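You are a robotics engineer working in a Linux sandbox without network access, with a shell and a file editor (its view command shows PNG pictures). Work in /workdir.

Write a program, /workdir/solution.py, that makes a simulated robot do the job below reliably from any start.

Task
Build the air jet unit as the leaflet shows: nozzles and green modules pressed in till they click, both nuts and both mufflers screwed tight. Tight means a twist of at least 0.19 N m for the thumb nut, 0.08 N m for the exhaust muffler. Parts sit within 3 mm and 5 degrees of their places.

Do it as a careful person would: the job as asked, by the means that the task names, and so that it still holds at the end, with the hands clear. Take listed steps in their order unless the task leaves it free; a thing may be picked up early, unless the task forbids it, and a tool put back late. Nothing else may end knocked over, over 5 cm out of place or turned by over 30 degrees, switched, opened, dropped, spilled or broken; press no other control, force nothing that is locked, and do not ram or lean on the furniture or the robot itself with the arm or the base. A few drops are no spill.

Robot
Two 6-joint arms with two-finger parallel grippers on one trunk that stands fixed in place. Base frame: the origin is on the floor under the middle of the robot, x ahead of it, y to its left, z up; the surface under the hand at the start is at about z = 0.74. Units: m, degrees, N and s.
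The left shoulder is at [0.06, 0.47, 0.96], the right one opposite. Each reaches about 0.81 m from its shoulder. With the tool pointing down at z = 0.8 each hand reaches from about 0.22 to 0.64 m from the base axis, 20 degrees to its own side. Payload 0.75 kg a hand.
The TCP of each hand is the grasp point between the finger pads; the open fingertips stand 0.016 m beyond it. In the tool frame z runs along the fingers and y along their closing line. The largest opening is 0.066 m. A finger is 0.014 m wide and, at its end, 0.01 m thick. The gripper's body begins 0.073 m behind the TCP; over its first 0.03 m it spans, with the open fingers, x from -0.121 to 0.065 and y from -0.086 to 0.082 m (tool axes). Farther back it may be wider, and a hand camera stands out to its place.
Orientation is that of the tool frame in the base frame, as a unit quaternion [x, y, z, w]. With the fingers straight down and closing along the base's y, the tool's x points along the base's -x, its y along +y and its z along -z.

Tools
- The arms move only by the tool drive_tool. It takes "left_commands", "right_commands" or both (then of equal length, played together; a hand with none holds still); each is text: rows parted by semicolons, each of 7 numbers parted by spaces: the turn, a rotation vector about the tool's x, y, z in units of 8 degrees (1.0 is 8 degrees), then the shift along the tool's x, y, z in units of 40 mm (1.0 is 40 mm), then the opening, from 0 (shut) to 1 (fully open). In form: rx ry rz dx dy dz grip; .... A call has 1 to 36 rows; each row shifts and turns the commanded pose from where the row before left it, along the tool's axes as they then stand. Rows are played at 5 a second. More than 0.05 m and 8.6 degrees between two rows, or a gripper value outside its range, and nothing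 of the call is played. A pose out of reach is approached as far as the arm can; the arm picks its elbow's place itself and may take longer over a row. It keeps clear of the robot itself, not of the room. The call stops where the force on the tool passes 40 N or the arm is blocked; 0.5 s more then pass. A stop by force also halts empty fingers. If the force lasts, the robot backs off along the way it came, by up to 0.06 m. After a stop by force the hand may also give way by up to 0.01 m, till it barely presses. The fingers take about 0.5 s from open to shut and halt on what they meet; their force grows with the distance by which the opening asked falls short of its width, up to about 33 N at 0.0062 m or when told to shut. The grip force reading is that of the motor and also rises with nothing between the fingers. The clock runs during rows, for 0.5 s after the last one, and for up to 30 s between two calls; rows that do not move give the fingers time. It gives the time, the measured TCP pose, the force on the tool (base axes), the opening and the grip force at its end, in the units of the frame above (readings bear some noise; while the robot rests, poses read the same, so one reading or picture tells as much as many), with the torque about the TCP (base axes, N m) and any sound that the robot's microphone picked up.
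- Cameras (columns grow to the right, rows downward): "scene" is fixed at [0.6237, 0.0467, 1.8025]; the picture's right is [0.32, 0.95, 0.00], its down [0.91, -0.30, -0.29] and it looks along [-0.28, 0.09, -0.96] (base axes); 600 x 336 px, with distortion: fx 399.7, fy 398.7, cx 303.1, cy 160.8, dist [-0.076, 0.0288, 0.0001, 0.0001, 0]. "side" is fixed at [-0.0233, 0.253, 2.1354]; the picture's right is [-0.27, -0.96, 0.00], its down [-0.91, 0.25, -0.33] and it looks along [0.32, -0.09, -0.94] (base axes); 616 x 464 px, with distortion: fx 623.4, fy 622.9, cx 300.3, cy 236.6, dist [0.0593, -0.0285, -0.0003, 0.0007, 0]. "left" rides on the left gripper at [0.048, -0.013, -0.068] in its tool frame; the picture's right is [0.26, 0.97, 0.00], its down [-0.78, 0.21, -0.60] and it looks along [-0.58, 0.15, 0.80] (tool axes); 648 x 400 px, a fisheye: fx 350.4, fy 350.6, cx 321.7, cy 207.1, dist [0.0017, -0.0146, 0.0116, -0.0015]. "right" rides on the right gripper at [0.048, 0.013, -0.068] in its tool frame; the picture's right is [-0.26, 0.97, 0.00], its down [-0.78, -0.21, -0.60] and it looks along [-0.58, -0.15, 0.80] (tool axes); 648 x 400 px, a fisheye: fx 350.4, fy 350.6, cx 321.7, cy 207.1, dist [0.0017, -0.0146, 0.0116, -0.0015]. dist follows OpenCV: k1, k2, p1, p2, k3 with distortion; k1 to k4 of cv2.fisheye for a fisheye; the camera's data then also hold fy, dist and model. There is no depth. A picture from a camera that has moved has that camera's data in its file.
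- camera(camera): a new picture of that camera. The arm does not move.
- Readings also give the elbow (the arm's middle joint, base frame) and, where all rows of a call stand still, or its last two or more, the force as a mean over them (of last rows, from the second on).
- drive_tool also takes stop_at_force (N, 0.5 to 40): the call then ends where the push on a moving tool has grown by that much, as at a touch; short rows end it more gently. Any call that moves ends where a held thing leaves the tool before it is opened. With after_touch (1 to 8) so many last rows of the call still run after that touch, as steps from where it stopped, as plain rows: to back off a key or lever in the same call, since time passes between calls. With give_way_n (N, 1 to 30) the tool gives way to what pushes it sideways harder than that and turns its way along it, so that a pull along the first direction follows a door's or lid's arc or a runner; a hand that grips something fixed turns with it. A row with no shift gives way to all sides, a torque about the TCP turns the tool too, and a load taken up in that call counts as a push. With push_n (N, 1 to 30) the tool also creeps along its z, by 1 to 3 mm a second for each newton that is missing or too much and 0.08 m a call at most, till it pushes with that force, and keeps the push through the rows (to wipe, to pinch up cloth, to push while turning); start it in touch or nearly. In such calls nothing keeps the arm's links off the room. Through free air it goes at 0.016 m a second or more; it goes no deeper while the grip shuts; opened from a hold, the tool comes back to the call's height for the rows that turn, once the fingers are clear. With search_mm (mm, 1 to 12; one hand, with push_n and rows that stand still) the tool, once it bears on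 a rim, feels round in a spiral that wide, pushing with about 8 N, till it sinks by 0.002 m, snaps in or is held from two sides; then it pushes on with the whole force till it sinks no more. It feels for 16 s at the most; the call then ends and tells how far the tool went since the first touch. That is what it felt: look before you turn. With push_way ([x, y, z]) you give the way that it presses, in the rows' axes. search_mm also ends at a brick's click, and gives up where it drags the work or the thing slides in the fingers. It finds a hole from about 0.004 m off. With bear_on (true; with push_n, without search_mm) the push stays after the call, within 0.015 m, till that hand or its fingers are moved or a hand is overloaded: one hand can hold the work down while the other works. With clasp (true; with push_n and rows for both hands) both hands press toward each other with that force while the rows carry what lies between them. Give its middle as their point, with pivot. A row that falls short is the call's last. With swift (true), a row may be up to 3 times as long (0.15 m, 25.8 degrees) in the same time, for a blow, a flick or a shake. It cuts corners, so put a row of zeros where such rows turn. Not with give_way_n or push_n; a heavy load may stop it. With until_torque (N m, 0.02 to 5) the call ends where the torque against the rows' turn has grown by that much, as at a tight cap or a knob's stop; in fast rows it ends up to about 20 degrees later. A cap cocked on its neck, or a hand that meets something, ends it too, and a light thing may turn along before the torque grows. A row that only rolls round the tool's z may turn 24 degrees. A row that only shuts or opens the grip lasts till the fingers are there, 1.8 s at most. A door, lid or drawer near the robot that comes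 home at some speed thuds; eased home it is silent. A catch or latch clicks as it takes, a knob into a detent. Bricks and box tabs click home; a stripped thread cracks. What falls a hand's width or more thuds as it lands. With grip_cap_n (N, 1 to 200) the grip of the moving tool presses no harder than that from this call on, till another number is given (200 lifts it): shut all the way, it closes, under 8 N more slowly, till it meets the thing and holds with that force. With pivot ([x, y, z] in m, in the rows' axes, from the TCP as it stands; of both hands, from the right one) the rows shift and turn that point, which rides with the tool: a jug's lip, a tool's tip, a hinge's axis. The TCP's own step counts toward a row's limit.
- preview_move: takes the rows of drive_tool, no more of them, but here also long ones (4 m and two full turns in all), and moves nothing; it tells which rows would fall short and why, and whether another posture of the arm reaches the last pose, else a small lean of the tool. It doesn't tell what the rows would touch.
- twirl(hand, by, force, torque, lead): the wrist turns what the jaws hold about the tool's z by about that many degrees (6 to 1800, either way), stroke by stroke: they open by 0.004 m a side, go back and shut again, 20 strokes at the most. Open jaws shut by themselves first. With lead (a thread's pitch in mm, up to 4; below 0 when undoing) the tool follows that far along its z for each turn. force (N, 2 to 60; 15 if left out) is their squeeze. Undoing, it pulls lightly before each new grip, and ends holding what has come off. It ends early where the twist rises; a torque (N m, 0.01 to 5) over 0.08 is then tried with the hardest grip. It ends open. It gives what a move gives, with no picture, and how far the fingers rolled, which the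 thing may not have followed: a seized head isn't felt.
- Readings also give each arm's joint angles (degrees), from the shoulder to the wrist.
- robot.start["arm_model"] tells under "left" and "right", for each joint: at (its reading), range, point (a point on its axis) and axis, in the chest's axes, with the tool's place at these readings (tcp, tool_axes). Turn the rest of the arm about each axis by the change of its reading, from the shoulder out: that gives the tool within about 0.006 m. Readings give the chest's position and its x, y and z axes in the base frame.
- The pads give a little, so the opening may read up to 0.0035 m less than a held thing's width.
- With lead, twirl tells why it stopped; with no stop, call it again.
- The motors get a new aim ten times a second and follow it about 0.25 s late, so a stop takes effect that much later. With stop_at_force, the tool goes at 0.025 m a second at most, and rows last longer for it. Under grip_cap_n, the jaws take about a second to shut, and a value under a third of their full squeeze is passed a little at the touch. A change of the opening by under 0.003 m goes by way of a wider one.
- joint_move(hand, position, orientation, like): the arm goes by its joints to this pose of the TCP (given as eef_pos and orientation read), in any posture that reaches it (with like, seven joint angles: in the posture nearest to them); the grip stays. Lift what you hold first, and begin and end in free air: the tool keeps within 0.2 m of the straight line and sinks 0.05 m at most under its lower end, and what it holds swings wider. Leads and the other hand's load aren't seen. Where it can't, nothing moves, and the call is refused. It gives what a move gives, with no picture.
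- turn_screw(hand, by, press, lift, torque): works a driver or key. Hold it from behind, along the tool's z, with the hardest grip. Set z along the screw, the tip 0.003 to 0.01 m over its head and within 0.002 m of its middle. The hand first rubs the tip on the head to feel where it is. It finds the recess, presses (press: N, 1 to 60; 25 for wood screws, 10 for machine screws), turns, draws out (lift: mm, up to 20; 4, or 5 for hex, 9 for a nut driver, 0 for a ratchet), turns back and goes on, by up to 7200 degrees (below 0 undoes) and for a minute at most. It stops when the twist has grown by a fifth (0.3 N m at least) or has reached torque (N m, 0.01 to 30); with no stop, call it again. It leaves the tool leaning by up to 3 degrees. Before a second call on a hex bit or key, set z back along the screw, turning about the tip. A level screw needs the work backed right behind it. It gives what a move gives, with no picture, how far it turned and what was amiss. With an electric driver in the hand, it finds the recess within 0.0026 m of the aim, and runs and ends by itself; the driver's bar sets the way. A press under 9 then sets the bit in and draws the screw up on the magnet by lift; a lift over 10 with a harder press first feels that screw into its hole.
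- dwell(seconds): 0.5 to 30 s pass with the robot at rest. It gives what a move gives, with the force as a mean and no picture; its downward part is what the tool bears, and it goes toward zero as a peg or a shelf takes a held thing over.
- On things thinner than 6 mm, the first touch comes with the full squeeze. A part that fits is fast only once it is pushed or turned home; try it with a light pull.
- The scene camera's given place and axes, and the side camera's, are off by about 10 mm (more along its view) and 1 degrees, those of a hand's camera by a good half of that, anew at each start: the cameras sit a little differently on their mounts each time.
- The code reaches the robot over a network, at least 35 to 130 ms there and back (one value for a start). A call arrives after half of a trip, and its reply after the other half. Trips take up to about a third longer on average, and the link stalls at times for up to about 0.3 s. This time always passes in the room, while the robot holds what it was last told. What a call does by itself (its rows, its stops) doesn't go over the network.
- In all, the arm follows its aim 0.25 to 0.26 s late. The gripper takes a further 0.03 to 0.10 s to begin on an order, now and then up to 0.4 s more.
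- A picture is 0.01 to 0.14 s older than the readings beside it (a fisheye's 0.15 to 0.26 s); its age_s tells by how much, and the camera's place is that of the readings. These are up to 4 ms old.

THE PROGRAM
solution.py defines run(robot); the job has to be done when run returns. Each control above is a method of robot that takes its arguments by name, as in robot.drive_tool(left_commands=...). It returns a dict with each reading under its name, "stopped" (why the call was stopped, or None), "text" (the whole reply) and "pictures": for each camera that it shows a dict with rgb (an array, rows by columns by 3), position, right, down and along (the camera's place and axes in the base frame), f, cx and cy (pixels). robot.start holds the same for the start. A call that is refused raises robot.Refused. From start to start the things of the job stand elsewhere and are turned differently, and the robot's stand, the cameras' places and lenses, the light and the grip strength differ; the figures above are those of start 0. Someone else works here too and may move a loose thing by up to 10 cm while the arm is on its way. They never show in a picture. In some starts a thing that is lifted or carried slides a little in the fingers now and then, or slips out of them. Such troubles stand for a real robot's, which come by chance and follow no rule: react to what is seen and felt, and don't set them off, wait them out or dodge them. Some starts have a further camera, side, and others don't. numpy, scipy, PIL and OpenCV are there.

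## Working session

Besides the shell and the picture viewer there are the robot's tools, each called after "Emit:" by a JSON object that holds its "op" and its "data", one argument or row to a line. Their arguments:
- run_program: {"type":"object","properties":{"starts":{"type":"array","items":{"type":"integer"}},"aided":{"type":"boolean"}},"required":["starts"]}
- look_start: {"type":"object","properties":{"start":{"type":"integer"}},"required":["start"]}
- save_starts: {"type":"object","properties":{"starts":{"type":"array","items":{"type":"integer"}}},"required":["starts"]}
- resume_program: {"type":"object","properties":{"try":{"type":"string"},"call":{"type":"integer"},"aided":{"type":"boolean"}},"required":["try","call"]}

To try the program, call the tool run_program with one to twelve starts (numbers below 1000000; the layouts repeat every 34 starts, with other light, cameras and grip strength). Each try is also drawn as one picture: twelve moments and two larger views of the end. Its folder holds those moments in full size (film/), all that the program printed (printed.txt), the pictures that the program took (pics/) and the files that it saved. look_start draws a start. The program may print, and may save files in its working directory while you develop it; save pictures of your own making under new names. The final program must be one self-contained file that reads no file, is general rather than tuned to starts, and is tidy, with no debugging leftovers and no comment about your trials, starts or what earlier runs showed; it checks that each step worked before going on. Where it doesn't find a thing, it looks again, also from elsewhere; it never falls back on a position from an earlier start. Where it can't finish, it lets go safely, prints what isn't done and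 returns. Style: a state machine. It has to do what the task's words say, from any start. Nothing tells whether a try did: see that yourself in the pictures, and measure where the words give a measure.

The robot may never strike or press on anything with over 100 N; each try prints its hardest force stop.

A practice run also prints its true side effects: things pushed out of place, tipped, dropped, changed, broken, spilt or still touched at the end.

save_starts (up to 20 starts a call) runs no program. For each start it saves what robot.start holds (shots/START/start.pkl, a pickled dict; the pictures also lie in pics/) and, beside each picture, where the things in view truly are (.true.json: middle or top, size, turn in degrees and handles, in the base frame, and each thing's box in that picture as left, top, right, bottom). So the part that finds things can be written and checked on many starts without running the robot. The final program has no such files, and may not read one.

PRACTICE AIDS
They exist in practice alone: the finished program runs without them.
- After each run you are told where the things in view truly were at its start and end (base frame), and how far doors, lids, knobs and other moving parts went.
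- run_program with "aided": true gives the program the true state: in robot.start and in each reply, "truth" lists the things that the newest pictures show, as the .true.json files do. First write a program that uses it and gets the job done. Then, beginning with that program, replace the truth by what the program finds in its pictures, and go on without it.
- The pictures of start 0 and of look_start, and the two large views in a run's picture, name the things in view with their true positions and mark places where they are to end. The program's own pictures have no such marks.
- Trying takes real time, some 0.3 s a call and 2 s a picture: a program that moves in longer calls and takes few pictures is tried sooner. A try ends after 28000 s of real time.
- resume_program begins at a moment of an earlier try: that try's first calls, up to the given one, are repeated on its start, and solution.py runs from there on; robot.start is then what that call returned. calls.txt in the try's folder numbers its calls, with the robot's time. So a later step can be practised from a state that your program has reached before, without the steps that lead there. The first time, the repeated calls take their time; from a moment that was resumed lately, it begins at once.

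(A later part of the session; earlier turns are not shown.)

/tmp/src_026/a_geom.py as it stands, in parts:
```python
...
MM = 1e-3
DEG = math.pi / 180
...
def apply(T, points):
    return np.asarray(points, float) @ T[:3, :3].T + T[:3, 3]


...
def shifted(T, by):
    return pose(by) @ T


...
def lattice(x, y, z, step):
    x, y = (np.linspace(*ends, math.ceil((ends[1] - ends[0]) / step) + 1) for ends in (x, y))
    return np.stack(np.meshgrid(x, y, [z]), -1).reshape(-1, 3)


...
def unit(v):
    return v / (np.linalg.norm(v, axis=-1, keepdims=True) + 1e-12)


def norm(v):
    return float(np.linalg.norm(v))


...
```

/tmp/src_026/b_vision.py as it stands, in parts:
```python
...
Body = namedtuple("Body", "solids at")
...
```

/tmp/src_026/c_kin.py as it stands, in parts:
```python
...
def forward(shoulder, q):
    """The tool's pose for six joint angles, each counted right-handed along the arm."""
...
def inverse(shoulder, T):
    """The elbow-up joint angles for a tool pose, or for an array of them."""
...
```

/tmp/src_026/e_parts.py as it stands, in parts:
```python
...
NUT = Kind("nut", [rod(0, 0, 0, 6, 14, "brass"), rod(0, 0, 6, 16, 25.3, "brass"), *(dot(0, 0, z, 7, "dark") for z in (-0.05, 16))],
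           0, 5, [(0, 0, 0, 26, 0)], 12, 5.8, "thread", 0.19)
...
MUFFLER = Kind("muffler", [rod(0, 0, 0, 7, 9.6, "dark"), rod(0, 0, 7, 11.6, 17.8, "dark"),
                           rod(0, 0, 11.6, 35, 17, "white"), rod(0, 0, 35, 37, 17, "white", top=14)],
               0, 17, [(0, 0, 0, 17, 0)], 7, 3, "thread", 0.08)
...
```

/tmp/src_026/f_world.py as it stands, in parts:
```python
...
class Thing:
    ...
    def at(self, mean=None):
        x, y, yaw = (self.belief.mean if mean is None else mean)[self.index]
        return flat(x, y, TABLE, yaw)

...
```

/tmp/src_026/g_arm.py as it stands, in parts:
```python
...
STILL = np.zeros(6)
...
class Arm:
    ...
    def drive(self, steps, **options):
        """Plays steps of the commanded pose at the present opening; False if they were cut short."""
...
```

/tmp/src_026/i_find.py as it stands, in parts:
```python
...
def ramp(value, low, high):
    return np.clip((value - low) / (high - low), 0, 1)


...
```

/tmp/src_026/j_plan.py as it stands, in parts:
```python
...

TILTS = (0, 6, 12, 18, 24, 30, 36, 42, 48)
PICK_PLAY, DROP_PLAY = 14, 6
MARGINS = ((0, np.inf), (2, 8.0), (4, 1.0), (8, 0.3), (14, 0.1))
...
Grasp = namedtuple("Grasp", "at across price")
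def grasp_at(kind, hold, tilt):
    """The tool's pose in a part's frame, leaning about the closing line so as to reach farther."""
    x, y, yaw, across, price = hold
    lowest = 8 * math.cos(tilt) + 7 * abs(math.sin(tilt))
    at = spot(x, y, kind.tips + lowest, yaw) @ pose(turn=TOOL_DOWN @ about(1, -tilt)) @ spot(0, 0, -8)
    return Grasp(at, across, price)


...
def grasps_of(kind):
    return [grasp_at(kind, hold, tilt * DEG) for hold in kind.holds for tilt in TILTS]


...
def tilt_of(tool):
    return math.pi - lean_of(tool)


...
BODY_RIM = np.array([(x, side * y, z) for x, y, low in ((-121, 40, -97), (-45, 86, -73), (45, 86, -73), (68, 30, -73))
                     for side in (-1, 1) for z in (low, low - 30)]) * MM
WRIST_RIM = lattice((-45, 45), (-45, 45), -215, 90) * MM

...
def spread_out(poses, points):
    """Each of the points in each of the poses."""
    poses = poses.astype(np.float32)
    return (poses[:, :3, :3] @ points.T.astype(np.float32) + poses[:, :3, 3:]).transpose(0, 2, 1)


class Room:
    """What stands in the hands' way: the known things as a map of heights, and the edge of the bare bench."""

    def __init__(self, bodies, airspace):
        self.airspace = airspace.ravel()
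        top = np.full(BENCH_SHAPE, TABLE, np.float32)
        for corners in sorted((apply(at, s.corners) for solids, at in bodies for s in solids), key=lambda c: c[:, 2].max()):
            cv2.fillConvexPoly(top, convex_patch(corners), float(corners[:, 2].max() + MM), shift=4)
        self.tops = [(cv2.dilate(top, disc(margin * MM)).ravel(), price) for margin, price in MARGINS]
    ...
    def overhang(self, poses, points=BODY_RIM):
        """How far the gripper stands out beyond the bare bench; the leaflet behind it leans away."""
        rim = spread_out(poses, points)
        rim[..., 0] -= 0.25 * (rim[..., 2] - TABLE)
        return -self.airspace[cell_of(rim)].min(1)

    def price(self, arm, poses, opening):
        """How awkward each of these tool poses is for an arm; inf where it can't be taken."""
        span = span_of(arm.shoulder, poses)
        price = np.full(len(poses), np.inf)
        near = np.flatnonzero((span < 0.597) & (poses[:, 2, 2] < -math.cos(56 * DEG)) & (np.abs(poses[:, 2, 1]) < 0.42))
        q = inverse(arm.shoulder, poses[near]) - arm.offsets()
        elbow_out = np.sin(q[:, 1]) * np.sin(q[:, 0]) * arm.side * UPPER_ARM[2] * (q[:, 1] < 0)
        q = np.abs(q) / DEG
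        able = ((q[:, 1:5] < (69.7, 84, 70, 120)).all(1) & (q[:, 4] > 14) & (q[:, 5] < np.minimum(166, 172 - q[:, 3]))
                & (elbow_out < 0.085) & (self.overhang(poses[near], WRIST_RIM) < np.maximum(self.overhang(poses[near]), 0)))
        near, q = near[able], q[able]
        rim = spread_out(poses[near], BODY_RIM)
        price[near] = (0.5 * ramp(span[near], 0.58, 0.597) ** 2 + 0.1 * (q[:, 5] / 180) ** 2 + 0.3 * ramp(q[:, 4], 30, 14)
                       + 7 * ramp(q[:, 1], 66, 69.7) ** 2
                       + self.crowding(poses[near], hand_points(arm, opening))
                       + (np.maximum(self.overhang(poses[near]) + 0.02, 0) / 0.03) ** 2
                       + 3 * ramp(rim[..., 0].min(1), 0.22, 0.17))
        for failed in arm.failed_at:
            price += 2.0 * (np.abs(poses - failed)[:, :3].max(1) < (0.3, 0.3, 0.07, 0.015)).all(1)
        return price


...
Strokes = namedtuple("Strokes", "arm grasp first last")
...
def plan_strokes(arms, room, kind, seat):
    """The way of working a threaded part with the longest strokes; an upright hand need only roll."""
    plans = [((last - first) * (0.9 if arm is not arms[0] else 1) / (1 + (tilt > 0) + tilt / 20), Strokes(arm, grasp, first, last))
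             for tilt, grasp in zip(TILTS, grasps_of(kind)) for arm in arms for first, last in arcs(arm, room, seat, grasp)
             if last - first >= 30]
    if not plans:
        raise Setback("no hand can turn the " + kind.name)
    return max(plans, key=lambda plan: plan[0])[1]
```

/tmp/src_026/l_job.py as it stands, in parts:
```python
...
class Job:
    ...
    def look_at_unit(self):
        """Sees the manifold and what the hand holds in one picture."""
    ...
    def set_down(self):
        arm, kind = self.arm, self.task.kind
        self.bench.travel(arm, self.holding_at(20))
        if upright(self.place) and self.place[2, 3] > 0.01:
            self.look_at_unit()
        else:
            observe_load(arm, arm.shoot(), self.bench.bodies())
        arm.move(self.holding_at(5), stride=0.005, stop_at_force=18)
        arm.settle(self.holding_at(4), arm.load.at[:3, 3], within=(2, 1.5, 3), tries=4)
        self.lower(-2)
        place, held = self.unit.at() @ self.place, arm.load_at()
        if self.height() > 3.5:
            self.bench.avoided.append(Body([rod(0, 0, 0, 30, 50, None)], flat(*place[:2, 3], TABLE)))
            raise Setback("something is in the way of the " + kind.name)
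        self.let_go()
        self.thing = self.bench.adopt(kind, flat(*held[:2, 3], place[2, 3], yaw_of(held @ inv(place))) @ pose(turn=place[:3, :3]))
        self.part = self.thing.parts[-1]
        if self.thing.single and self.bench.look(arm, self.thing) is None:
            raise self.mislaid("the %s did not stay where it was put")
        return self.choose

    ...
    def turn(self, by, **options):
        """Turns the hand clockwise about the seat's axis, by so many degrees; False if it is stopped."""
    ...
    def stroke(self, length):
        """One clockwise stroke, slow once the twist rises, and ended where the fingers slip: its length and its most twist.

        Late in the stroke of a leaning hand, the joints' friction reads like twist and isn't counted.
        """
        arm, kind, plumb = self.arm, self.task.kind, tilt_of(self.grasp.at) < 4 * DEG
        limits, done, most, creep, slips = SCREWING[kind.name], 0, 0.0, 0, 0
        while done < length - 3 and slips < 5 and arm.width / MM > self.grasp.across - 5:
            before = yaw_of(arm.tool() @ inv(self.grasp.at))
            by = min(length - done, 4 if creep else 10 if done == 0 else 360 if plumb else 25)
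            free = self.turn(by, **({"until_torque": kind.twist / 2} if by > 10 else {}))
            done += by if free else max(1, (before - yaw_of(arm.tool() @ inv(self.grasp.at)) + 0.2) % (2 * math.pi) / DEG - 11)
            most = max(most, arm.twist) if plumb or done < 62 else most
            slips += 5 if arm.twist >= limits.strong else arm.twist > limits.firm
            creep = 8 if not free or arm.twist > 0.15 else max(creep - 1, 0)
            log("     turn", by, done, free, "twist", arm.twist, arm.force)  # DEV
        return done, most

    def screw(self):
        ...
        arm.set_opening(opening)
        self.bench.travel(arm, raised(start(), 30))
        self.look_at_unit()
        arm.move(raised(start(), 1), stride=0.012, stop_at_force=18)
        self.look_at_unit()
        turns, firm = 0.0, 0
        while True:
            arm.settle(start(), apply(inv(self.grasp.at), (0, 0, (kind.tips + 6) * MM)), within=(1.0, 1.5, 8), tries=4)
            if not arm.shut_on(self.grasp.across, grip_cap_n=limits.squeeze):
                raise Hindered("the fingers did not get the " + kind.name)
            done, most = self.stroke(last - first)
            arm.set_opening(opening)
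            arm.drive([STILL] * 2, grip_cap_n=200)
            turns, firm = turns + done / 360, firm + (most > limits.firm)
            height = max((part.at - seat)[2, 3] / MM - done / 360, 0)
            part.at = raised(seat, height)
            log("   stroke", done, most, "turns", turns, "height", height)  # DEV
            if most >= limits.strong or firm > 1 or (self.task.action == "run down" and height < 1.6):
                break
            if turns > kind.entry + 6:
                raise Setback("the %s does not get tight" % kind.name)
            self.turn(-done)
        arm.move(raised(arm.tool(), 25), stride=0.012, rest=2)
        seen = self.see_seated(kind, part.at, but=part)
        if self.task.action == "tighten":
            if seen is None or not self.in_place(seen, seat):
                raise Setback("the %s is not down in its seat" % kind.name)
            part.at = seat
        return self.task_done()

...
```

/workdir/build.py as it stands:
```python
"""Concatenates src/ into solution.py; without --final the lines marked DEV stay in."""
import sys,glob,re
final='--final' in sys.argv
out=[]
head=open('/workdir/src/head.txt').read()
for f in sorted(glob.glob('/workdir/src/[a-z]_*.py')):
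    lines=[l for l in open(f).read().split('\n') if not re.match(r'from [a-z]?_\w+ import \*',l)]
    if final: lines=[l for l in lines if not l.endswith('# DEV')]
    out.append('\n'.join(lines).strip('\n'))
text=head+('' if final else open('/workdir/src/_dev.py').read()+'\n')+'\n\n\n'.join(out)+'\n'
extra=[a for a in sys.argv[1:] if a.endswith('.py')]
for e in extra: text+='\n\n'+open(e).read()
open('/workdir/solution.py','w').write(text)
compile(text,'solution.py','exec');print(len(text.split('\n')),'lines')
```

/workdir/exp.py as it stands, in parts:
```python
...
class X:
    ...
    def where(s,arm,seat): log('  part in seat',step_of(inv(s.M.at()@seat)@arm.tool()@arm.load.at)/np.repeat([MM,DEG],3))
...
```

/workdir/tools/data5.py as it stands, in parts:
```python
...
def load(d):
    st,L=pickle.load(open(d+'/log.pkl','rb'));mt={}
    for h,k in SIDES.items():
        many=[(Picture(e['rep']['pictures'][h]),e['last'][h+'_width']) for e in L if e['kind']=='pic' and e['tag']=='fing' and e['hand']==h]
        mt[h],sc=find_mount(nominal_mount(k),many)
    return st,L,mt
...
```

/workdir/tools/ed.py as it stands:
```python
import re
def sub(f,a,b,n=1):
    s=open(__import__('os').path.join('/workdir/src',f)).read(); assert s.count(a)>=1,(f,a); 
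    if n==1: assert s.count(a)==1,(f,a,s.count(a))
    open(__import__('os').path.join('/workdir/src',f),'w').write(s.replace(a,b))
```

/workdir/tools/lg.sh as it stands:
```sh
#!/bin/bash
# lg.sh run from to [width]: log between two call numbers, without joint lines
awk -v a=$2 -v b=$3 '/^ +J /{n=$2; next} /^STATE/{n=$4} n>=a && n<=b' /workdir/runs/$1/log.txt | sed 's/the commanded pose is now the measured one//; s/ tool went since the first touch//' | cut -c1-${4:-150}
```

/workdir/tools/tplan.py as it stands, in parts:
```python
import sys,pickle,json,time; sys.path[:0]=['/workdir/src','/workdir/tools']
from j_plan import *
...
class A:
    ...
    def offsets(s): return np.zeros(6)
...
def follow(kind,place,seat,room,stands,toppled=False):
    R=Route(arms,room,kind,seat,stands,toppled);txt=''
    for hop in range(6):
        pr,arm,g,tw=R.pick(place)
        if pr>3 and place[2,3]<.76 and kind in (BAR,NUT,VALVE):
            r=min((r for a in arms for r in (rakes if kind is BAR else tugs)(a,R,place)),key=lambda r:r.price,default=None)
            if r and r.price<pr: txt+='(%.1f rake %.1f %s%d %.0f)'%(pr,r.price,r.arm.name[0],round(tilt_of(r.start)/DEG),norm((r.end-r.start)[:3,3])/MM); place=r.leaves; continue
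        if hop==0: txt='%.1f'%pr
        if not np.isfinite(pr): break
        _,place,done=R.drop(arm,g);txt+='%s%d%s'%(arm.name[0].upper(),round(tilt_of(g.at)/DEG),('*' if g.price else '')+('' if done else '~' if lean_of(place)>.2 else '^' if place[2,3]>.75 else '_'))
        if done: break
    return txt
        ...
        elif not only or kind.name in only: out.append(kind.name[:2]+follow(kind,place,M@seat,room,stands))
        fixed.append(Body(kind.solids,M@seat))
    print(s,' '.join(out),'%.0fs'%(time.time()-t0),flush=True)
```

```bash
cd /workdir; cat > /tmp/tb.py <<'EOF'
import pickle,re,sys; sys.path[:0]=['/workdir/src']
from j_plan import *
import matplotlib; 
EOF
cat > /tmp/tb.py <<'EOF'
import pickle,re,sys; sys.path[:0]=['/workdir/src']
from j_plan import *
out=pickle.load(open('/workdir/runs/028_start22/body.pkl','rb'))
ims={}
for a,b,yaw,t in out:
    m=re.findall(r'row (\d): ([^;]*); short by ([\d.]+) m and ([\d.]+)',t)
    z=round(a[2,3],3); im=ims.setdefault(z,np.full((900,500,3),255,np.uint8))
    px=lambda p:(int((p[0]+.1)*1000),int((0.8-p[1])*1000))
    cv2.circle(im,px((.06,.47)),5,(0,0,0),-1)
    if not m: T=b; why='ok'
    else:
        k,why,s,d=m[-1]; T=shifted(b,unit((a-b)[:3,3])*float(s))
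    rim=apply(T,BODY_RIM)
    print(z,yaw,np.round(a[:2,3],2),np.round(T[:2,3],3),'rimx %.3f y %.3f'%(rim[:,0].min(),rim[:,1].max()),len(m),why[:30],m[-1][3] if m else '') if yaw!=45 and z!=0.81 else 0
    if len(m)<2 and (not m or m[0][0]=='2'):
        hull=cv2.convexHull(np.array([px(p) for p in rim])); cv2.polylines(im,[hull],True,(0,0,255) if 'body' in why else (255,150,0),1)
cv2.imwrite('/tmp/s.png',np.hstack(list(ims.values())))
EOF
python3 /tmp/tb.py
```

```text
0.764 0 [0.38 0.05] [0.111 0.05 ] rimx 0.043 y 0.136 1 the arm would meet the other a 0.0
0.764 0 [0.38 0.15] [0.233 0.15 ] rimx 0.165 y 0.236 1 the arm would meet the robot's 0.0
0.764 0 [0.38 0.22] [0.235 0.22 ] rimx 0.167 y 0.306 1 the arm would meet the robot's 0.0
0.764 0 [0.38 0.26] [0.236 0.26 ] rimx 0.168 y 0.346 1 the arm would meet the robot's 0.0
0.764 0 [0.38 0.3 ] [0.236 0.3  ] rimx 0.168 y 0.386 1 the arm would meet the robot's 0.0
0.764 0 [0.38 0.34] [0.236 0.34 ] rimx 0.168 y 0.426 1 the arm would meet the robot's 0.0
0.764 0 [0.38 0.38] [0.236 0.38 ] rimx 0.168 y 0.466 1 the arm would meet the robot's 0.0
0.764 0 [0.38 0.42] [0.236 0.42 ] rimx 0.168 y 0.506 1 the arm would meet the robot's 0.0
0.764 0 [0.38 0.47] [0.236 0.47 ] rimx 0.168 y 0.556 1 the arm would meet the robot's 0.0
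0.764 0 [0.38 0.52] [0.236 0.52 ] rimx 0.168 y 0.606 1 the arm would meet the robot's 0.0
0.764 0 [0.38 0.56] [0.236 0.56 ] rimx 0.168 y 0.646 1 the arm would meet the robot's 0.0
0.764 0 [0.38 0.6 ] [0.235 0.6  ] rimx 0.167 y 0.686 1 the arm would meet the robot's 0.0
0.764 0 [0.38 0.64] [0.203 0.64 ] rimx 0.135 y 0.726 1 the arm would meet the robot's 0.0
0.764 0 [0.12 0.15] [0.12 0.36] rimx 0.052 y 0.446 1 the arm would meet the robot's 0.0
0.764 0 [0.16 0.15] [0.16  0.411] rimx 0.092 y 0.497 1 the arm would meet the robot's 0.0
0.764 0 [0.2  0.15] [0.2   0.461] rimx 0.132 y 0.547 1 the arm would meet the robot's 0.0
0.764 0 [0.24 0.15] [0.24 0.47] rimx 0.172 y 0.556 0 ok 
0.764 -90 [0.38 0.05] [0.111 0.05 ] rimx 0.025 y 0.118 1 the arm would meet the other a 13.0
0.764 -90 [0.38 0.15] [0.249 0.15 ] rimx 0.163 y 0.218 1 the arm would meet the robot's 0.0
0.764 -90 [0.38 0.22] [0.249 0.22 ] rimx 0.163 y 0.288 1 the arm would meet the robot's 0.0
0.764 -90 [0.38 0.26] [0.249 0.26 ] rimx 0.163 y 0.328 1 the arm would meet the robot's 0.0
0.764 -90 [0.38 0.3 ] [0.249 0.3  ] rimx 0.163 y 0.368 1 the arm would meet the robot's 0.0
0.764 -90 [0.38 0.34] [0.249 0.34 ] rimx 0.163 y 0.408 1 the arm would meet the robot's 0.0
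0.764 -90 [0.38 0.38] [0.249 0.38 ] rimx 0.163 y 0.448 1 the arm would meet the robot's 0.0
0.764 -90 [0.38 0.42] [0.249 0.42 ] rimx 0.163 y 0.488 1 the arm would meet the robot's 0.0
0.764 -90 [0.38 0.47] [0.252 0.47 ] rimx 0.166 y 0.538 1 the arm would meet the robot's 0.0
0.764 -90 [0.38 0.52] [0.255 0.52 ] rimx 0.169 y 0.588 1 the arm would meet the robot's 0.0
0.764 -90 [0.38 0.56] [0.249 0.56 ] rimx 0.163 y 0.628 1 the arm would meet the robot's 0.0
0.764 -90 [0.38 0.6 ] [0.249 0.6  ] rimx 0.163 y 0.668 1 the arm would meet the robot's 0.0
0.764 -90 [0.38 0.64] [0.183 0.64 ] rimx 0.097 y 0.708 1 the arm would meet the robot's 0.0
0.764 -90 [0.12 0.15] [0.12  0.317] rimx 0.034 y 0.385 1 the arm would meet the robot's 34.0
0.764 -90 [0.16 0.15] [0.16  0.356] rimx 0.074 y 0.424 1 the arm would meet the robot's 27.0
0.764 -90 [0.2  0.15] [0.2   0.394] rimx 0.114 y 0.462 1 the arm would meet the robot's 18.0
0.764 -90 [0.24 0.15] [0.24  0.461] rimx 0.154 y 0.529 1 the arm would meet the robot's 2.0
0.865 0 [0.38 0.05] [0.133 0.05 ] rimx 0.065 y 0.136 1 the arm would meet the other a 0.0
0.865 0 [0.38 0.15] [0.05 0.15] rimx -0.018 y 0.236 0 ok 
0.865 0 [0.38 0.22] [0.05 0.22] rimx -0.018 y 0.306 0 ok 
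0.865 0 [0.38 0.26] [0.05 0.26] rimx -0.018 y 0.346 0 ok 
0.865 0 [0.38 0.3 ] [0.05 0.3 ] rimx -0.018 y 0.386 0 ok 
0.865 0 [0.38 0.34] [0.16 0.34] rimx 0.092 y 0.426 1 the arm would meet the robot's 0.0
0.865 0 [0.38 0.38] [0.177 0.38 ] rimx 0.109 y 0.466 1 the arm would meet the robot's 0.0
0.865 0 [0.38 0.42] [0.177 0.42 ] rimx 0.109 y 0.506 1 the arm would meet the robot's 0.0
0.865 0 [0.38 0.47] [0.184 0.47 ] rimx 0.116 y 0.556 1 the arm would meet the robot's 0.0
0.865 0 [0.38 0.52] [0.181 0.52 ] rimx 0.113 y 0.606 1 the arm would meet the robot's 0.0
0.865 0 [0.38 0.56] [0.182 0.56 ] rimx 0.114 y 0.646 1 the arm would meet the robot's 0.0
0.865 0 [0.38 0.6 ] [0.16 0.6 ] rimx 0.092 y 0.686 1 the arm would meet the robot's 0.0
0.865 0 [0.38 0.64] [0.05 0.64] rimx -0.018 y 0.726 0 ok 
0.865 0 [0.12 0.15] [0.12 0.32] rimx 0.052 y 0.406 1 the arm would meet the robot's 0.0
0.865 0 [0.16 0.15] [0.16  0.342] rimx 0.092 y 0.428 1 the arm would meet the robot's 0.0
0.865 0 [0.2  0.15] [0.2  0.47] rimx 0.132 y 0.556 0 ok 
0.865 0 [0.24 0.15] [0.24 0.47] rimx 0.172 y 0.556 0 ok 
0.865 -90 [0.38 0.05] [0.134 0.05 ] rimx 0.048 y 0.118 1 the arm would meet the other a 20.0
0.865 -90 [0.38 0.15] [0.05 0.15] rimx -0.036 y 0.218 0 ok 
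0.865 -90 [0.38 0.22] [0.05 0.22] rimx -0.036 y 0.288 0 ok 
0.865 -90 [0.38 0.26] [0.05 0.26] rimx -0.036 y 0.328 0 ok 
0.865 -90 [0.38 0.3 ] [0.05 0.3 ] rimx -0.036 y 0.368 0 ok 
0.865 -90 [0.38 0.34] [0.05 0.34] rimx -0.036 y 0.408 0 ok 
0.865 -90 [0.38 0.38] [0.199 0.38 ] rimx 0.113 y 0.448 1 the arm would meet the robot's 0.0
0.865 -90 [0.38 0.42] [0.221 0.42 ] rimx 0.135 y 0.488 1 the arm would meet the robot's 0.0
0.865 -90 [0.38 0.47] [0.224 0.47 ] rimx 0.138 y 0.538 1 the arm would meet the robot's 0.0
0.865 -90 [0.38 0.52] [0.224 0.52 ] rimx 0.138 y 0.588 1 the arm would meet the robot's 0.0
0.865 -90 [0.38 0.56] [0.205 0.56 ] rimx 0.119 y 0.628 1 the arm would meet the robot's 0.0
0.865 -90 [0.38 0.6 ] [0.12 0.6 ] rimx 0.034 y 0.668 1 the arm would meet the robot's 0.0
0.865 -90 [0.38 0.64] [0.072 0.64 ] rimx -0.014 y 0.708 1 joint 6 at its end (1 is at th 0.0
0.865 -90 [0.12 0.15] [0.12  0.354] rimx 0.034 y 0.422 1 the arm would meet the robot's 0.0
0.865 -90 [0.16 0.15] [0.16  0.365] rimx 0.074 y 0.433 1 the arm would meet the robot's 0.0
0.865 -90 [0.2  0.15] [0.2   0.385] rimx 0.114 y 0.453 1 the arm would meet the robot's 0.0
0.865 -90 [0.24 0.15] [0.24 0.47] rimx 0.154 y 0.538 0 ok 
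```

View /tmp/s.png

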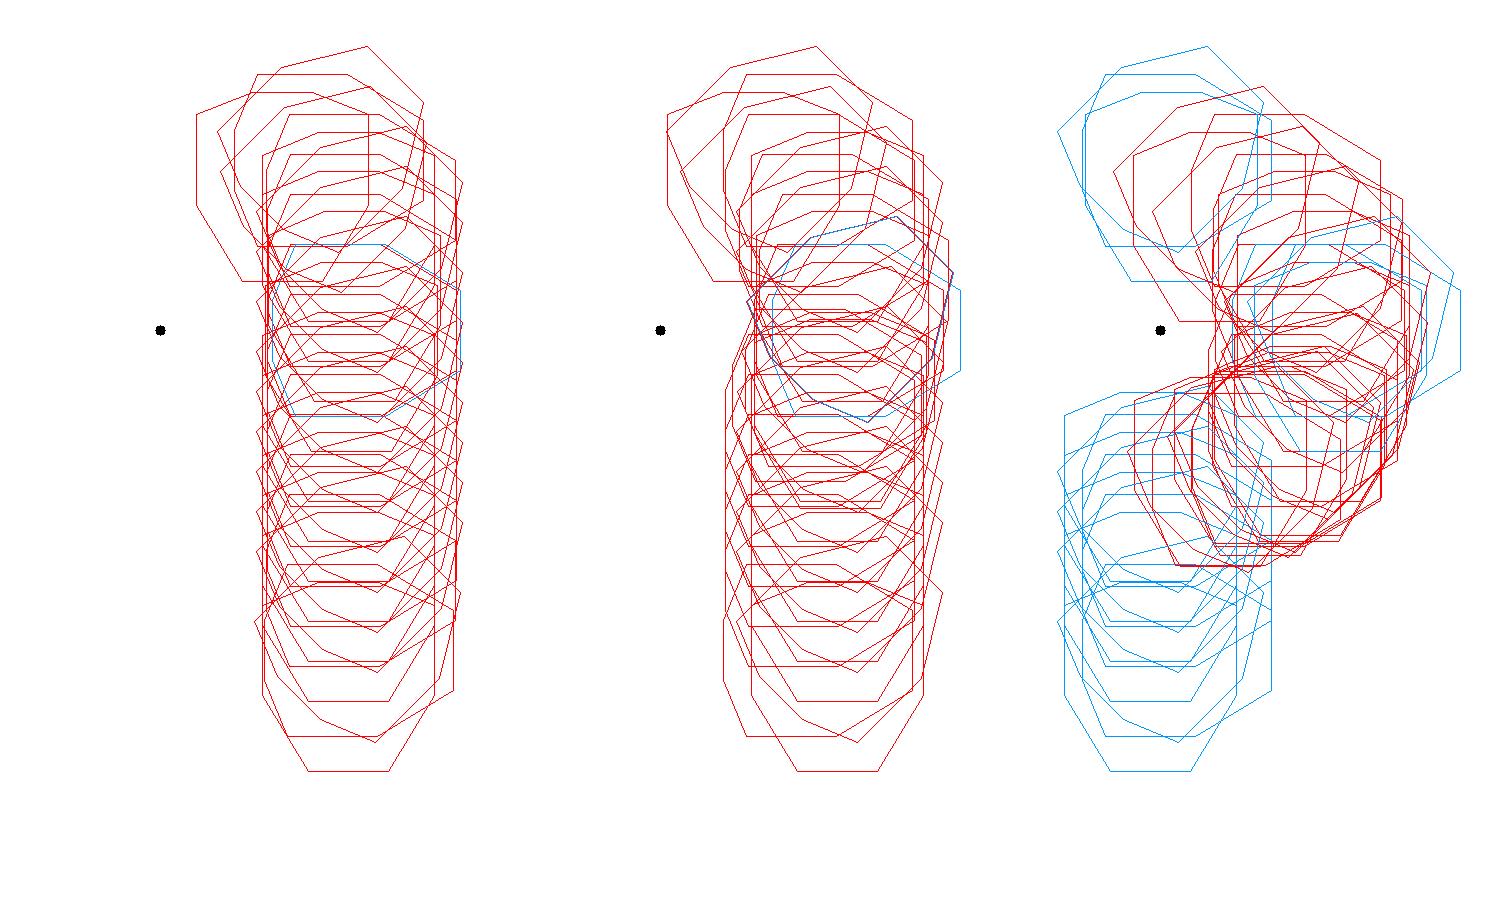

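```bash
cd /workdir; (python3 tools/tplan.py 22 0 5 7 > /tmp/before.txt 2>&1); cat > /tmp/e3.py <<'EOF'
import sys; sys.path.insert(0,'/workdir/tools')
from ed import sub
sub('j_plan.py','''TILTS = (0, 6, 12, 18, 24, 30, 36, 42, 48)
''','''TILTS, BACKWARD_TILTS = (0, 6, 12, 18, 24, 30, 36, 42, 48), (-10, -18, -26)
STAND_FRONT, STAND_TOP, ARM_FOOT = 0.168, 0.89, 0.085
''')
sub('j_plan.py','''    return Grasp(at, across, price)
''','''    return Grasp(at, across, price + 0.5 * (tilt < 0))
''')
sub('j_plan.py','for hold in kind.holds for tilt in TILTS]','for hold in kind.holds for tilt in TILTS + BACKWARD_TILTS]')
sub('j_plan.py','''        rim = spread_out(poses[near], BODY_RIM)
        price[near] = (''','''        out = self.overhang(poses[near])
        price[near] = (''')
sub('j_plan.py','''                       + (np.maximum(self.overhang(poses[near]) + 0.02, 0) / 0.03) ** 2
                       + 3 * ramp(rim[..., 0].min(1), 0.22, 0.17))
        for failed in arm.failed_at:
            price += 2.0 * (np.abs(poses - failed)[:, :3].max(1) < (0.3, 0.3, 0.07, 0.015)).all(1)
''','''                       + (np.maximum(out + 0.02, 0) / 0.03) ** 2 + closeness(arm, poses[near]))
        for failed in arm.failed_at:
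            price += 2.0 * (np.abs(poses - failed)[:, :3].max(1) < (0.3, 0.3, 0.07, 0.015)).all(1)
            price[near] += 3.0 * (out > self.overhang(failed[None])[0] - 0.012) * (out > 0) * (self.overhang(failed[None])[0] > 0.012)
''')
sub('j_plan.py','''class Room:''','''def closeness(arm, poses):
    """The price of the gripper's coming so near the robot's own stand and the foot of its arm."""
    rim = spread_out(poses, np.vstack([BODY_RIM, FINGER_RIM]))
    gaps = np.minimum(np.where(rim[..., 2] < STAND_TOP, rim[..., 0] - STAND_FRONT, 1),
                      np.linalg.norm((rim - arm.shoulder)[..., :2], axis=-1) - ARM_FOOT).min(1)
    return np.where(gaps < 0, np.inf, 7 * ramp(gaps, 0.03, 0) ** 2)


class Room:''')
sub('j_plan.py','''WRIST_RIM =''','''FINGER_RIM = lattice((-20, 20), (-45, 45), 0, 90) * MM
WRIST_RIM =''')
sub('j_plan.py','''/ (1 + (tilt > 0) + tilt / 20), Strokes(arm, grasp, first, last))
             for tilt, grasp in zip(TILTS, grasps_of(kind))''','''/ (1 + (tilt != 0) + abs(tilt) / 20), Strokes(arm, grasp, first, last))
             for tilt, grasp in zip(TILTS + BACKWARD_TILTS, grasps_of(kind))''')
sub('../tools/tplan.py','''        fixed.append(Body(kind.solids,M@seat))
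''','''        if kind in (NUT,MUFFLER):
            try: p=plan_strokes(arms,Room(fixed,air),kind,M@seat); out[-1:]=[''.join(out[-1:])+'{%s%d:%d}'%(p.arm.name[0],round(tilt_of(p.grasp.at)/DEG)*(-1 if p.grasp.price else 1),p.last-p.first)]
            except Setback: out.append('{NONE}')
        fixed.append(Body(kind.solids,M@seat))
''')
sub('../tools/tplan.py',"round(tilt_of(g.at)/DEG),('*'","round(tilt_of(g.at)/DEG)*(-1 if g.at[2,0]<-0.01 else 1),('*'")
EOF
python3 /tmp/e3.py; grep -n "def lattice" -A8 src/a_geom.py; cat /tmp/before.txt; python3 tools/tplan.py 22 0 5 7
```

```text
72:def lattice(x, y, z, step):
73-    x, y = (np.linspace(*ends, math.ceil((ends[1] - ends[0]) / step) + 1) for ends in (x, y))
74-    return np.stack(np.meshgrid(x, y, [z]), -1).reshape(-1, 3)
75-
76-
77-def wrap(angle, period=2 * math.pi):
78-    return (angle + period / 2) % period - period / 2
79-
80-
22 no0.1L0 no0.2L6 no1.0R6_L0 no1.0R0_L0 va3.7L0 va1.5L0 va1.5L0 va4.2L24 ba0.1L0 nu0.1L0 nu0.1L0 mo3.7L0 mo4.7L0 mo5.6R36_L0 mo6.3R30_L0 mu3.4R0_L0 mu3.6R0 61s
0 no1.1R6_L0 no1.1R6_L0 no1.0R6_L0 no1.0R0_L0 va0.4L0 va3.0L0_L6 va1.5L6 va2.8L18_L6 ba0.1L0 nu1.4R24_L0 nu3.8R24_L0 mo0.5L0 mo1.4L12 mo1.6R6_L6 mo1.4R0_L0 mu0.8R6 mu1.0R0_L0 47s
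5 no0.1L6 no0.6L12 no1.1R12^L0 no1.1R12^L0 va0.4L0 va1.6L6 va1.5L0 va1.5L0 ba0.2L6 nu0.1L0 nu0.9L12 mo0.4L0 mo0.7L6 mo1.3L18_L0 mo1.6L30_L0 mu1.0R0_L0 mu0.8R6 30s
7 no0.4L6 no1.1R6^L0 no1.2R6^L0 no1.1R0^L0 va3.6L0 va4.0L6 va2.6L0_L6 va1.4L0 ba0.7L12 nu2.5L0 nu1.5R6^L6 mo0.1L0 mo1.5L12_L0 mo1.5R0^L0 mo1.4R0^L0 mu1.0R0_L0 mu1.0R0_L0 63s
22 no0.1L0 no0.2L-6 no1.0R-6_L0 no1.0R0_L0 va5.8L26*_L0 va1.5L0 va1.5L0 va3.2L-30_L-6 ba0.1L0 nu0.1L0{l0:325} nu0.1L0{l0:330} mo0.6L-6 mo1.2L-6 mo2.1R-12_L-6 mo1.7R-12_L-6 mu0.6L-6{l0:50} mu0.9R0{l0:35} 74s
0 no0.7L-12 no1.0R-6_L0 no1.0R-6_L0 no1.0R0_L0 va0.4L0 va3.0L0_L-6 va1.5L-6 va2.8L-18_L-6 ba0.1L0 nu1.4R-18_L0{l0:330} nu2.6R26*_L0{l0:325} mo0.5L0 mo1.4R0_L0 mo1.4R0_L0 mo1.4R0_L0 mu0.8R-6{l0:325} mu1.0R0_L0{l0:330} 52s
5 no0.1L-6 no0.6L-12 no1.0R-6_L0 no1.0R0_L0 va0.4L0 va1.6L-6 va1.5L0 va1.5L0 ba0.2L-6 nu0.1L0{l0:330} nu0.9L-12{l0:325} mo0.4L0 mo0.7L-6 mo1.2R0_L0 mo1.1R0_L0 mu1.0R0_L0{l0:330} mu0.8R-6{l0:325} 36s
7 no0.1L-6 no1.0R-6^L0 no1.0R-6^L0 no1.0R0^L0 va2.6L10*_L-6 va2.7L0_L-6 va2.6L0_L-6 va1.4L0 ba0.7L-12 nu1.3L-18_L0{l0:325} nu1.5R-6^L-6{l0:325} mo0.1L0 mo1.5L-12_L0 mo1.5R0^L0 mo1.4R0^L0 mu1.0R0_L0{l0:325} mu1.0R0_L0{l0:325} 73s
```

```bash
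cd /workdir; sed -n 1,72p src/a_geom.py
```

```text
from _dev import *  # DEV
import itertools
import math
from collections import namedtuple

import cv2
import numpy as np
from scipy.spatial.transform import Rotation

MM = 1e-3
DEG = math.pi / 180
UP = np.array([0.0, 0.0, 1.0])
TABLE = 0.74


# ------------------------------------------------------------------ poses

def pose(at=(0, 0, 0), turn=None):
    """A 4 x 4 pose from a place and a rotation matrix."""
    T = np.eye(4)
    T[:3, 3] = at
    if turn is not None:
        T[:3, :3] = turn
    return T


def spin(vector):
    return cv2.Rodrigues(np.asarray(vector, float))[0]


def spin_vector(R):
    return Rotation.from_matrix(R[:3, :3]).as_rotvec()


def flat(x=0.0, y=0.0, z=0.0, yaw=0.0):
    return pose((x, y, z), spin(UP * yaw))


def inv(T):
    return pose(-T[:3, :3].T @ T[:3, 3], T[:3, :3].T)


def apply(T, points):
    return np.asarray(points, float) @ T[:3, :3].T + T[:3, 3]


def nudge(step):
    """The pose of a small step: three shifts, then a rotation vector."""
    return pose(step[:3], spin(step[3:]))


def step_of(T):
    return np.r_[T[:3, 3], spin_vector(T)]


def shifted(T, by):
    return pose(by) @ T


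def yaw_of(T):
    return math.atan2(T[1, 0] - T[0, 1], T[0, 0] + T[1, 1])


def lean_of(T):
    return math.acos(np.clip(T[2, 2], -1, 1))


def upright(T):
    return lean_of(T) < 10 * DEG


def lattice(x, y, z, step):
```

```bash
cd /workdir; cat > /tmp/e4.py <<'EOF'
import sys; sys.path.insert(0,'/workdir/tools')
from ed import sub
sub('j_plan.py','price + 0.5 * (tilt < 0)','price + 1.0 * (tilt < 0)')
sub('j_plan.py','''    """The price of the gripper's coming so near the robot's own stand and the foot of its arm."""
    rim = spread_out(poses, np.vstack([BODY_RIM, FINGER_RIM]))
''','''    """The price of the gripper's coming so near the robot's own stand and the foot of its arm, as the robot reads it."""
    nearest = poses[poses[:, 0, 3].argmin()]
    read = forward(arm.shoulder, inverse(arm.shoulder, nearest) - arm.offsets())
    rim = spread_out(poses, np.vstack([BODY_RIM, FINGER_RIM])) + apply(read - nearest, (0, 0, -0.085))
''')
sub('j_plan.py','7 * ramp(gaps, 0.03, 0) ** 2','9 * ramp(gaps, 0.028, 0) ** 2')
sub('j_plan.py','''        near, q = near[able], q[able]
''','''        if not able.any():
            return price
        near, q = near[able], q[able]
''')
sub('j_plan.py','''            price[near] += 3.0 * (out > self.overhang(failed[None])[0] - 0.012) * (out > 0) * (self.overhang(failed[None])[0] > 0.012)
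''','''            met = self.overhang(failed[None])[0]
            price[near] += 3.0 * (met > 0.012) * (out > met - 0.012)
''')
sub('../tools/tplan.py',"(-1 if g.at[2,0]<-0.01 else 1)","(-1 if g.at[2,0]>0.01 else 1)")
# screwing with a leaning hand
sub('l_job.py','creep = 8 if not free or arm.twist > 0.15 else','creep = 8 if not free or arm.twist > min(0.15, kind.twist + 0.04) else')
sub('l_job.py','grip_cap_n=limits.squeeze)','grip_cap_n=min(limits.squeeze / math.cos(tilt_of(self.grasp.at)), 200))')
sub('l_job.py','''            self.turn(-done)
''','''            self.turn(-done)
            if height < 0.5:
                self.look_at_unit()
''')
EOF
python3 /tmp/e4.py; python3 tools/tplan.py 22 & python3 tools/tplan.py 7 muffler nut valve; wait
```

```text
7 va2.7L0 va2.7L0_L6 va2.6L0_L6 va1.4L0 nu1.3L18_L0{l0:325} nu1.4R18_L0{l0:325} mu1.0R0_L0{l0:325} mu1.0R0_L0{l0:325} 48s
22 no0.1L0 no0.2L6 no1.0R6_L0 no1.0R0_L0 va6.8L-26*_L0 va1.5L0 va1.5L0 va3.2L30_L6 ba0.1L0 nu0.1L0{l0:325} nu0.1L0{l0:330} mo0.6L6 mo1.1L6 mo2.1R0_L6 mo1.7R12_L6 mu0.6L6{l0:45} mu0.8R0{l0:30} 69s
```

```bash
cd /workdir; python3 - <<'EOF'
import sys; sys.path.insert(0,'/workdir/tools')
from ed import sub
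sub('l_job.py','''            if height < 0.5:
                self.look_at_unit()
''','''            if height < 0.5:
                arm.drive([STILL])
                self.look_at_unit()
''')
EOF
tools/lg.sh 026_start106 334 420 170 | grep -v "   part \|obs valve"; echo; tools/lg.sh 026_start106 200 212 200
```

```text
SETBACK call 334 align the valve has left the fingers
STATE recover call 334 t 627.5 fit valve
STATE retrieve call 336 t 630.0 fit valve
   pic 73 call 339 left
   obs manifold 0.91 612 [-0.68 -0.39 -0.55] [ 0.05  0.03 -0.04]
   pic 74 call 342 left
   obs manifold 0.89 508 [-0.36 -0.02 -0.76] [0.07 0.14 0.01]
   fallen 0.0 0.0 0 0.05 4 0.0 [388.33 450.48 739.65] 0.58
   fallen 9.18 0.97 129 0.97 128 0.97 [385.9  395.91 738.77] 0.98
   fallen 7.87 0.97 129 0.97 128 0.97 [385.9  395.91 738.77] 0.97
   fallen 7.38 1.0 100 0.97 130 0.97 [385.93 395.95 738.69] 0.98
   fallen 4.99 0.76 97 0.77 92 0.77 [387.16 397.28 765.93] 169.42
   fallen 4.35 0.78 97 0.76 89 0.76 [387.67 397.89 764.88] 169.67
   fallen 4.01 0.75 78 0.74 89 0.73 [386.99 396.62 767.89] 178.23
   fallen 3.17 0.66 66 0.59 69 0.6 [382.4  408.67 749.35] 88.34
   fallen 2.79 0.65 76 0.63 77 0.62 [382.29 408.52 749.53] 88.17
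   fallen 2.03 0.57 63 0.6 70 0.61 [382.72 408.97 748.79] 88.14
   fallen 1.62 0.55 51 0.56 68 0.58 [393.14 386.71 752.27] 91.05
   pic 75 call 345 left
   pic 76 call 348 left
   fallen 8.78 0.9 129 1.0 146 0.91 [386.44 393.06 740.5 ] 0.1
   fallen 7.4 0.9 128 1.0 147 0.91 [386.43 393.07 740.51] 0.09
   fallen 7.35 0.9 128 1.0 146 0.91 [386.44 393.06 740.51] 0.1
   fallen 4.16 0.79 104 0.52 73 0.58 [389.07 392.88 764.38] 174.01
   fallen 4.07 0.76 76 0.73 101 0.67 [393.04 382.8  752.79] 89.26
   fallen 3.76 0.76 98 0.52 66 0.61 [389.02 392.88 764.71] 174.21
   fallen 3.73 0.69 69 0.6 78 0.53 [381.19 403.44 753.23] 88.63
   fallen 3.48 0.71 70 0.62 84 0.53 [381.21 403.44 753.19] 88.6
   fallen 3.44 0.65 72 0.74 106 0.66 [393.03 382.81 752.84] 89.46
   fallen 3.35 0.69 74 0.74 105 0.67 [393.04 382.82 752.9 ] 89.61
found fallen valve [386.46 393.08 740.  ] 0.0
STATE choose call 348 t 668.6 fit valve
   pick 0.66 left tilt 6.0 across 24 [394.14 397.46 764.64]
STATE approach call 348 t 668.6 fit valve
   pic 77 call 351 left
STATE grip call 351 t 701.1 fit valve
   settled 1 [ 0.5  -0.16  0.72] [ 0.01 -0.02 -0.11]
   shut 23.6 33.1 [-3.8  0.9  2.3]
STATE lift call 355 t 706.2 fit valve
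   pic 78 call 357 left
   load valve 0.84 134 [ 1.49 -0.06 -2.07] [ 0.04 -0.21 -0.13] 
STATE carry call 357 t 708.3 fit valve
   slid [-0.05  2.34  2.74  0.02  0.03  0.35]
   drop 2.47 [600. 500. 740.] False
STATE set_down call 357 t 708.3 fit valve
   pic 79 call 361 left
   load valve 0.85 137 [ 1.58 -0.1  -2.05] [ 0.02 -0.02 -0.24] 
   settled 1 [ 0.09  0.78 -0.27] [0.4  0.03 0.28]
   lower -0.23 3.7 [-6.4 -0.4  6.7]
SETBACK call 364 set_down something is in the way of the valve
STATE recover call 364 t 728.6 fit valve
STATE carry call 365 t 731.6 fit valve
   drop 2.47 [340. -20. 740.] False
STATE set_down call 365 t 731.6 fit valve
   pic 80 call 369 left
   load valve 0.78 129 [ 1.52 -0.16 -2.26] [ 0.3   0.14 -0.19] 
   settled 0 [ 0.27 -0.38 -0.39] [-0.41  0.07  0.35]
   lower -0.11 0.51 [-0.6  2.4  0.3]
   lower -3 -0.4 [-1.6  2.4  4.3]
   lower -4.5 -0.28 [-3.   6.3  4.8]
   lower -6.0 -0.28 [-3.2  6.5  6.8]
   pic 81 call 377 left
STATE choose call 377 t 758.1 fit valve
   pick 3.3 left tilt 30.0 across 24 [477.25 601.41 765.36]
STATE approach call 377 t 758.1 fit valve
   pic 82 call 381 left
STATE grip call 381 t 779.1 fit valve
   settled 1 [-0.49 -0.2  -0.86] [ 0.29 -0.07 -0.31]
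   shut 23.5 33.0 [-4.2 -0.4  2.4]
STATE lift call 384 t 783.2 fit valve
   pic 83 call 386 left
   load valve 0.79 125 [-1.74  0.01 -2.09] [ 0.48  0.26 -0.21] 
STATE carry call 386 t 785.6 fit valve
   drop 2.7 [520. 520. 740.] False
STATE set_down call 386 t 785.6 fit valve
   pic 84 call 389 left
   load valve 0.87 137 [-1.64  0.   -2.  ] [ 0.57  0.21 -0.11] 
   settled 0 [ 0.27 -1.67 -1.34] [-0.2  -0.13 -0.34]
   lower 0.84 4.53 [-4.1  0.7  5.9]
SETBACK call 391 set_down something is in the way of the valve
STATE recover call 391 t 802.3 fit valve
STATE carry call 392 t 805.3 fit valve
   drop 2.7 [480. 340. 740.] False
STATE set_down call 392 t 805.3 fit valve
   pic 85 call 395 left
   load valve 0.84 133 [-1.63 -0.01 -2.07] [ 0.64  0.21 -0.14] 
   settled 1 [-0.58 -0.66  0.75] [ 0.08  0.34 -0.4 ]
   lower -1.25 3.05 [-5.8  2.6 11.3]
   pic 86 call 401 left
STATE choose call 401 t 822.8 fit valve
   pick 1.44 left tilt 0.0 across 24 [491.38 415.87 764.  ]
STATE approach call 401 t 822.8 fit valve
   pic 87 call 404 left
STATE grip call 404 t 833.5 fit valve
   settled 1 [ 0.59  0.02 -0.68] [ 0.05 -0.19  0.1 ]
   shut 23.4 33.2 [ 2.9 -0.5 -0.1]
STATE lift call 407 t 837.7 fit valve
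   pic 88 call 409 left
   load valve 0.79 129 [ 1.39  0.08 -2.66] [0.45 0.11 0.11] 
STATE carry call 409 t 839.9 fit valve
   drop 1.4 [371.35 208.89 762.  ] True
STATE align call 409 t 839.9 fit valve
   pic 89 call 412 left
   obs manifold 0.84 372 [-0.33  1.75 -0.62] [0.2  0.21 0.02]
   load valve 0.92 151 [ 0.15 -0.03  0.12] [-0.16 -0.36 -0.05] 
   settled 2 [ 0.15  0.51 -1.43] [ 0.03 -0.03  0.3 ]
   pic 90 call 417 left
   obs manifold 0.84 354 [ 0.11  0.41 -0.01] [ 0.08  0.1  -0.  ]
   load valve 0.93 158 [ 0.17 -0.02  0.09] [-0.14 -0.4  -0.07] 
   aligned [ 0.14  1.18 -1.18  0.12 -0.    0.3 ]
   settled 2 [ 0.32  0.36 -1.07] [ 0.06  0.02 -0.18]
   pic 91 call 421 left
   obs manifold 0.82 344 [-0.09  0.32 -0.08] [0.09 0.09 0.  ]
   load valve 0.89 151 [ 0.17 -0.03  0.09] [-0.13 -0.42 -0.07] 
   aligned [ 0.4   0.77 -0.98  0.02 -0.02 -0.15]

   settled 5 [ 0.01  0.66 -0.7 ] [-0.47 -0.05 -0.11]
   pic 46 call 205 left
   obs manifold 0.88 358 [-0.18  0.1   0.05] [0.05 0.12 0.01]
   load nozzle 0.76 38 [-1.67 -0.1  -0.41] [-0.07  0.27 -0.02] 
   aligned [ 0.18  0.98 -0.66 -0.4   0.13 -0.01]
STATE sink call 205 t 375.1 fit nozzle
   lower 7.66 10.41 [-1.3  1.3  7.3]
STATE click call 206 t 376.4 fit nozzle
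   STOP left [-0.9  0.   7.8] the left: [-0.0009, -0.0004, -0.0001]
   pressed 20 10.23
   pic 47 call 209 left
   obs manifold 0.89 355 [ 0.16 -0.27  0.02] [-0.01  0.03 -0.  ]
   load nozzle 0.79 38 [-1.71 -0.09 -0.39] [-0.1   0.21 -0.01] 
   sunk [ 3.14 -0.67 10.18  0.97 -0.94 -1.05]
SETBACK call 209 click the nozzle did not go into its seat
STATE recover call 209 t 393.9 fit nozzle
STATE carry call 210 t 396.6 fit nozzle
   drop 0.0 [426.86 169.03 764.  ] True
STATE align call 210 t 396.6 fit nozzle
   pic 48 call 212 left
   obs manifold 0.87 393 [-0.41  0.36 -0.29] [0.08 0.11 0.06]
   load nozzle 0.91 40 [-1.82  0.02 -0.6 ] [-0.57 -1.39 -0.01] 
```

```bash
cd /workdir; sed -i 's/        if self.height() > 3.5:/        if self.height() > 5:/' src/l_job.py; grep -n "self.height() > 5" src/l_job.py; python3 build.py; cp solution.py /tmp/sol_029.py; rm -rf /tmp/src_029; cp -r src /tmp/src_029
```

```text
330:        if self.height() > 5:
2401 lines
```

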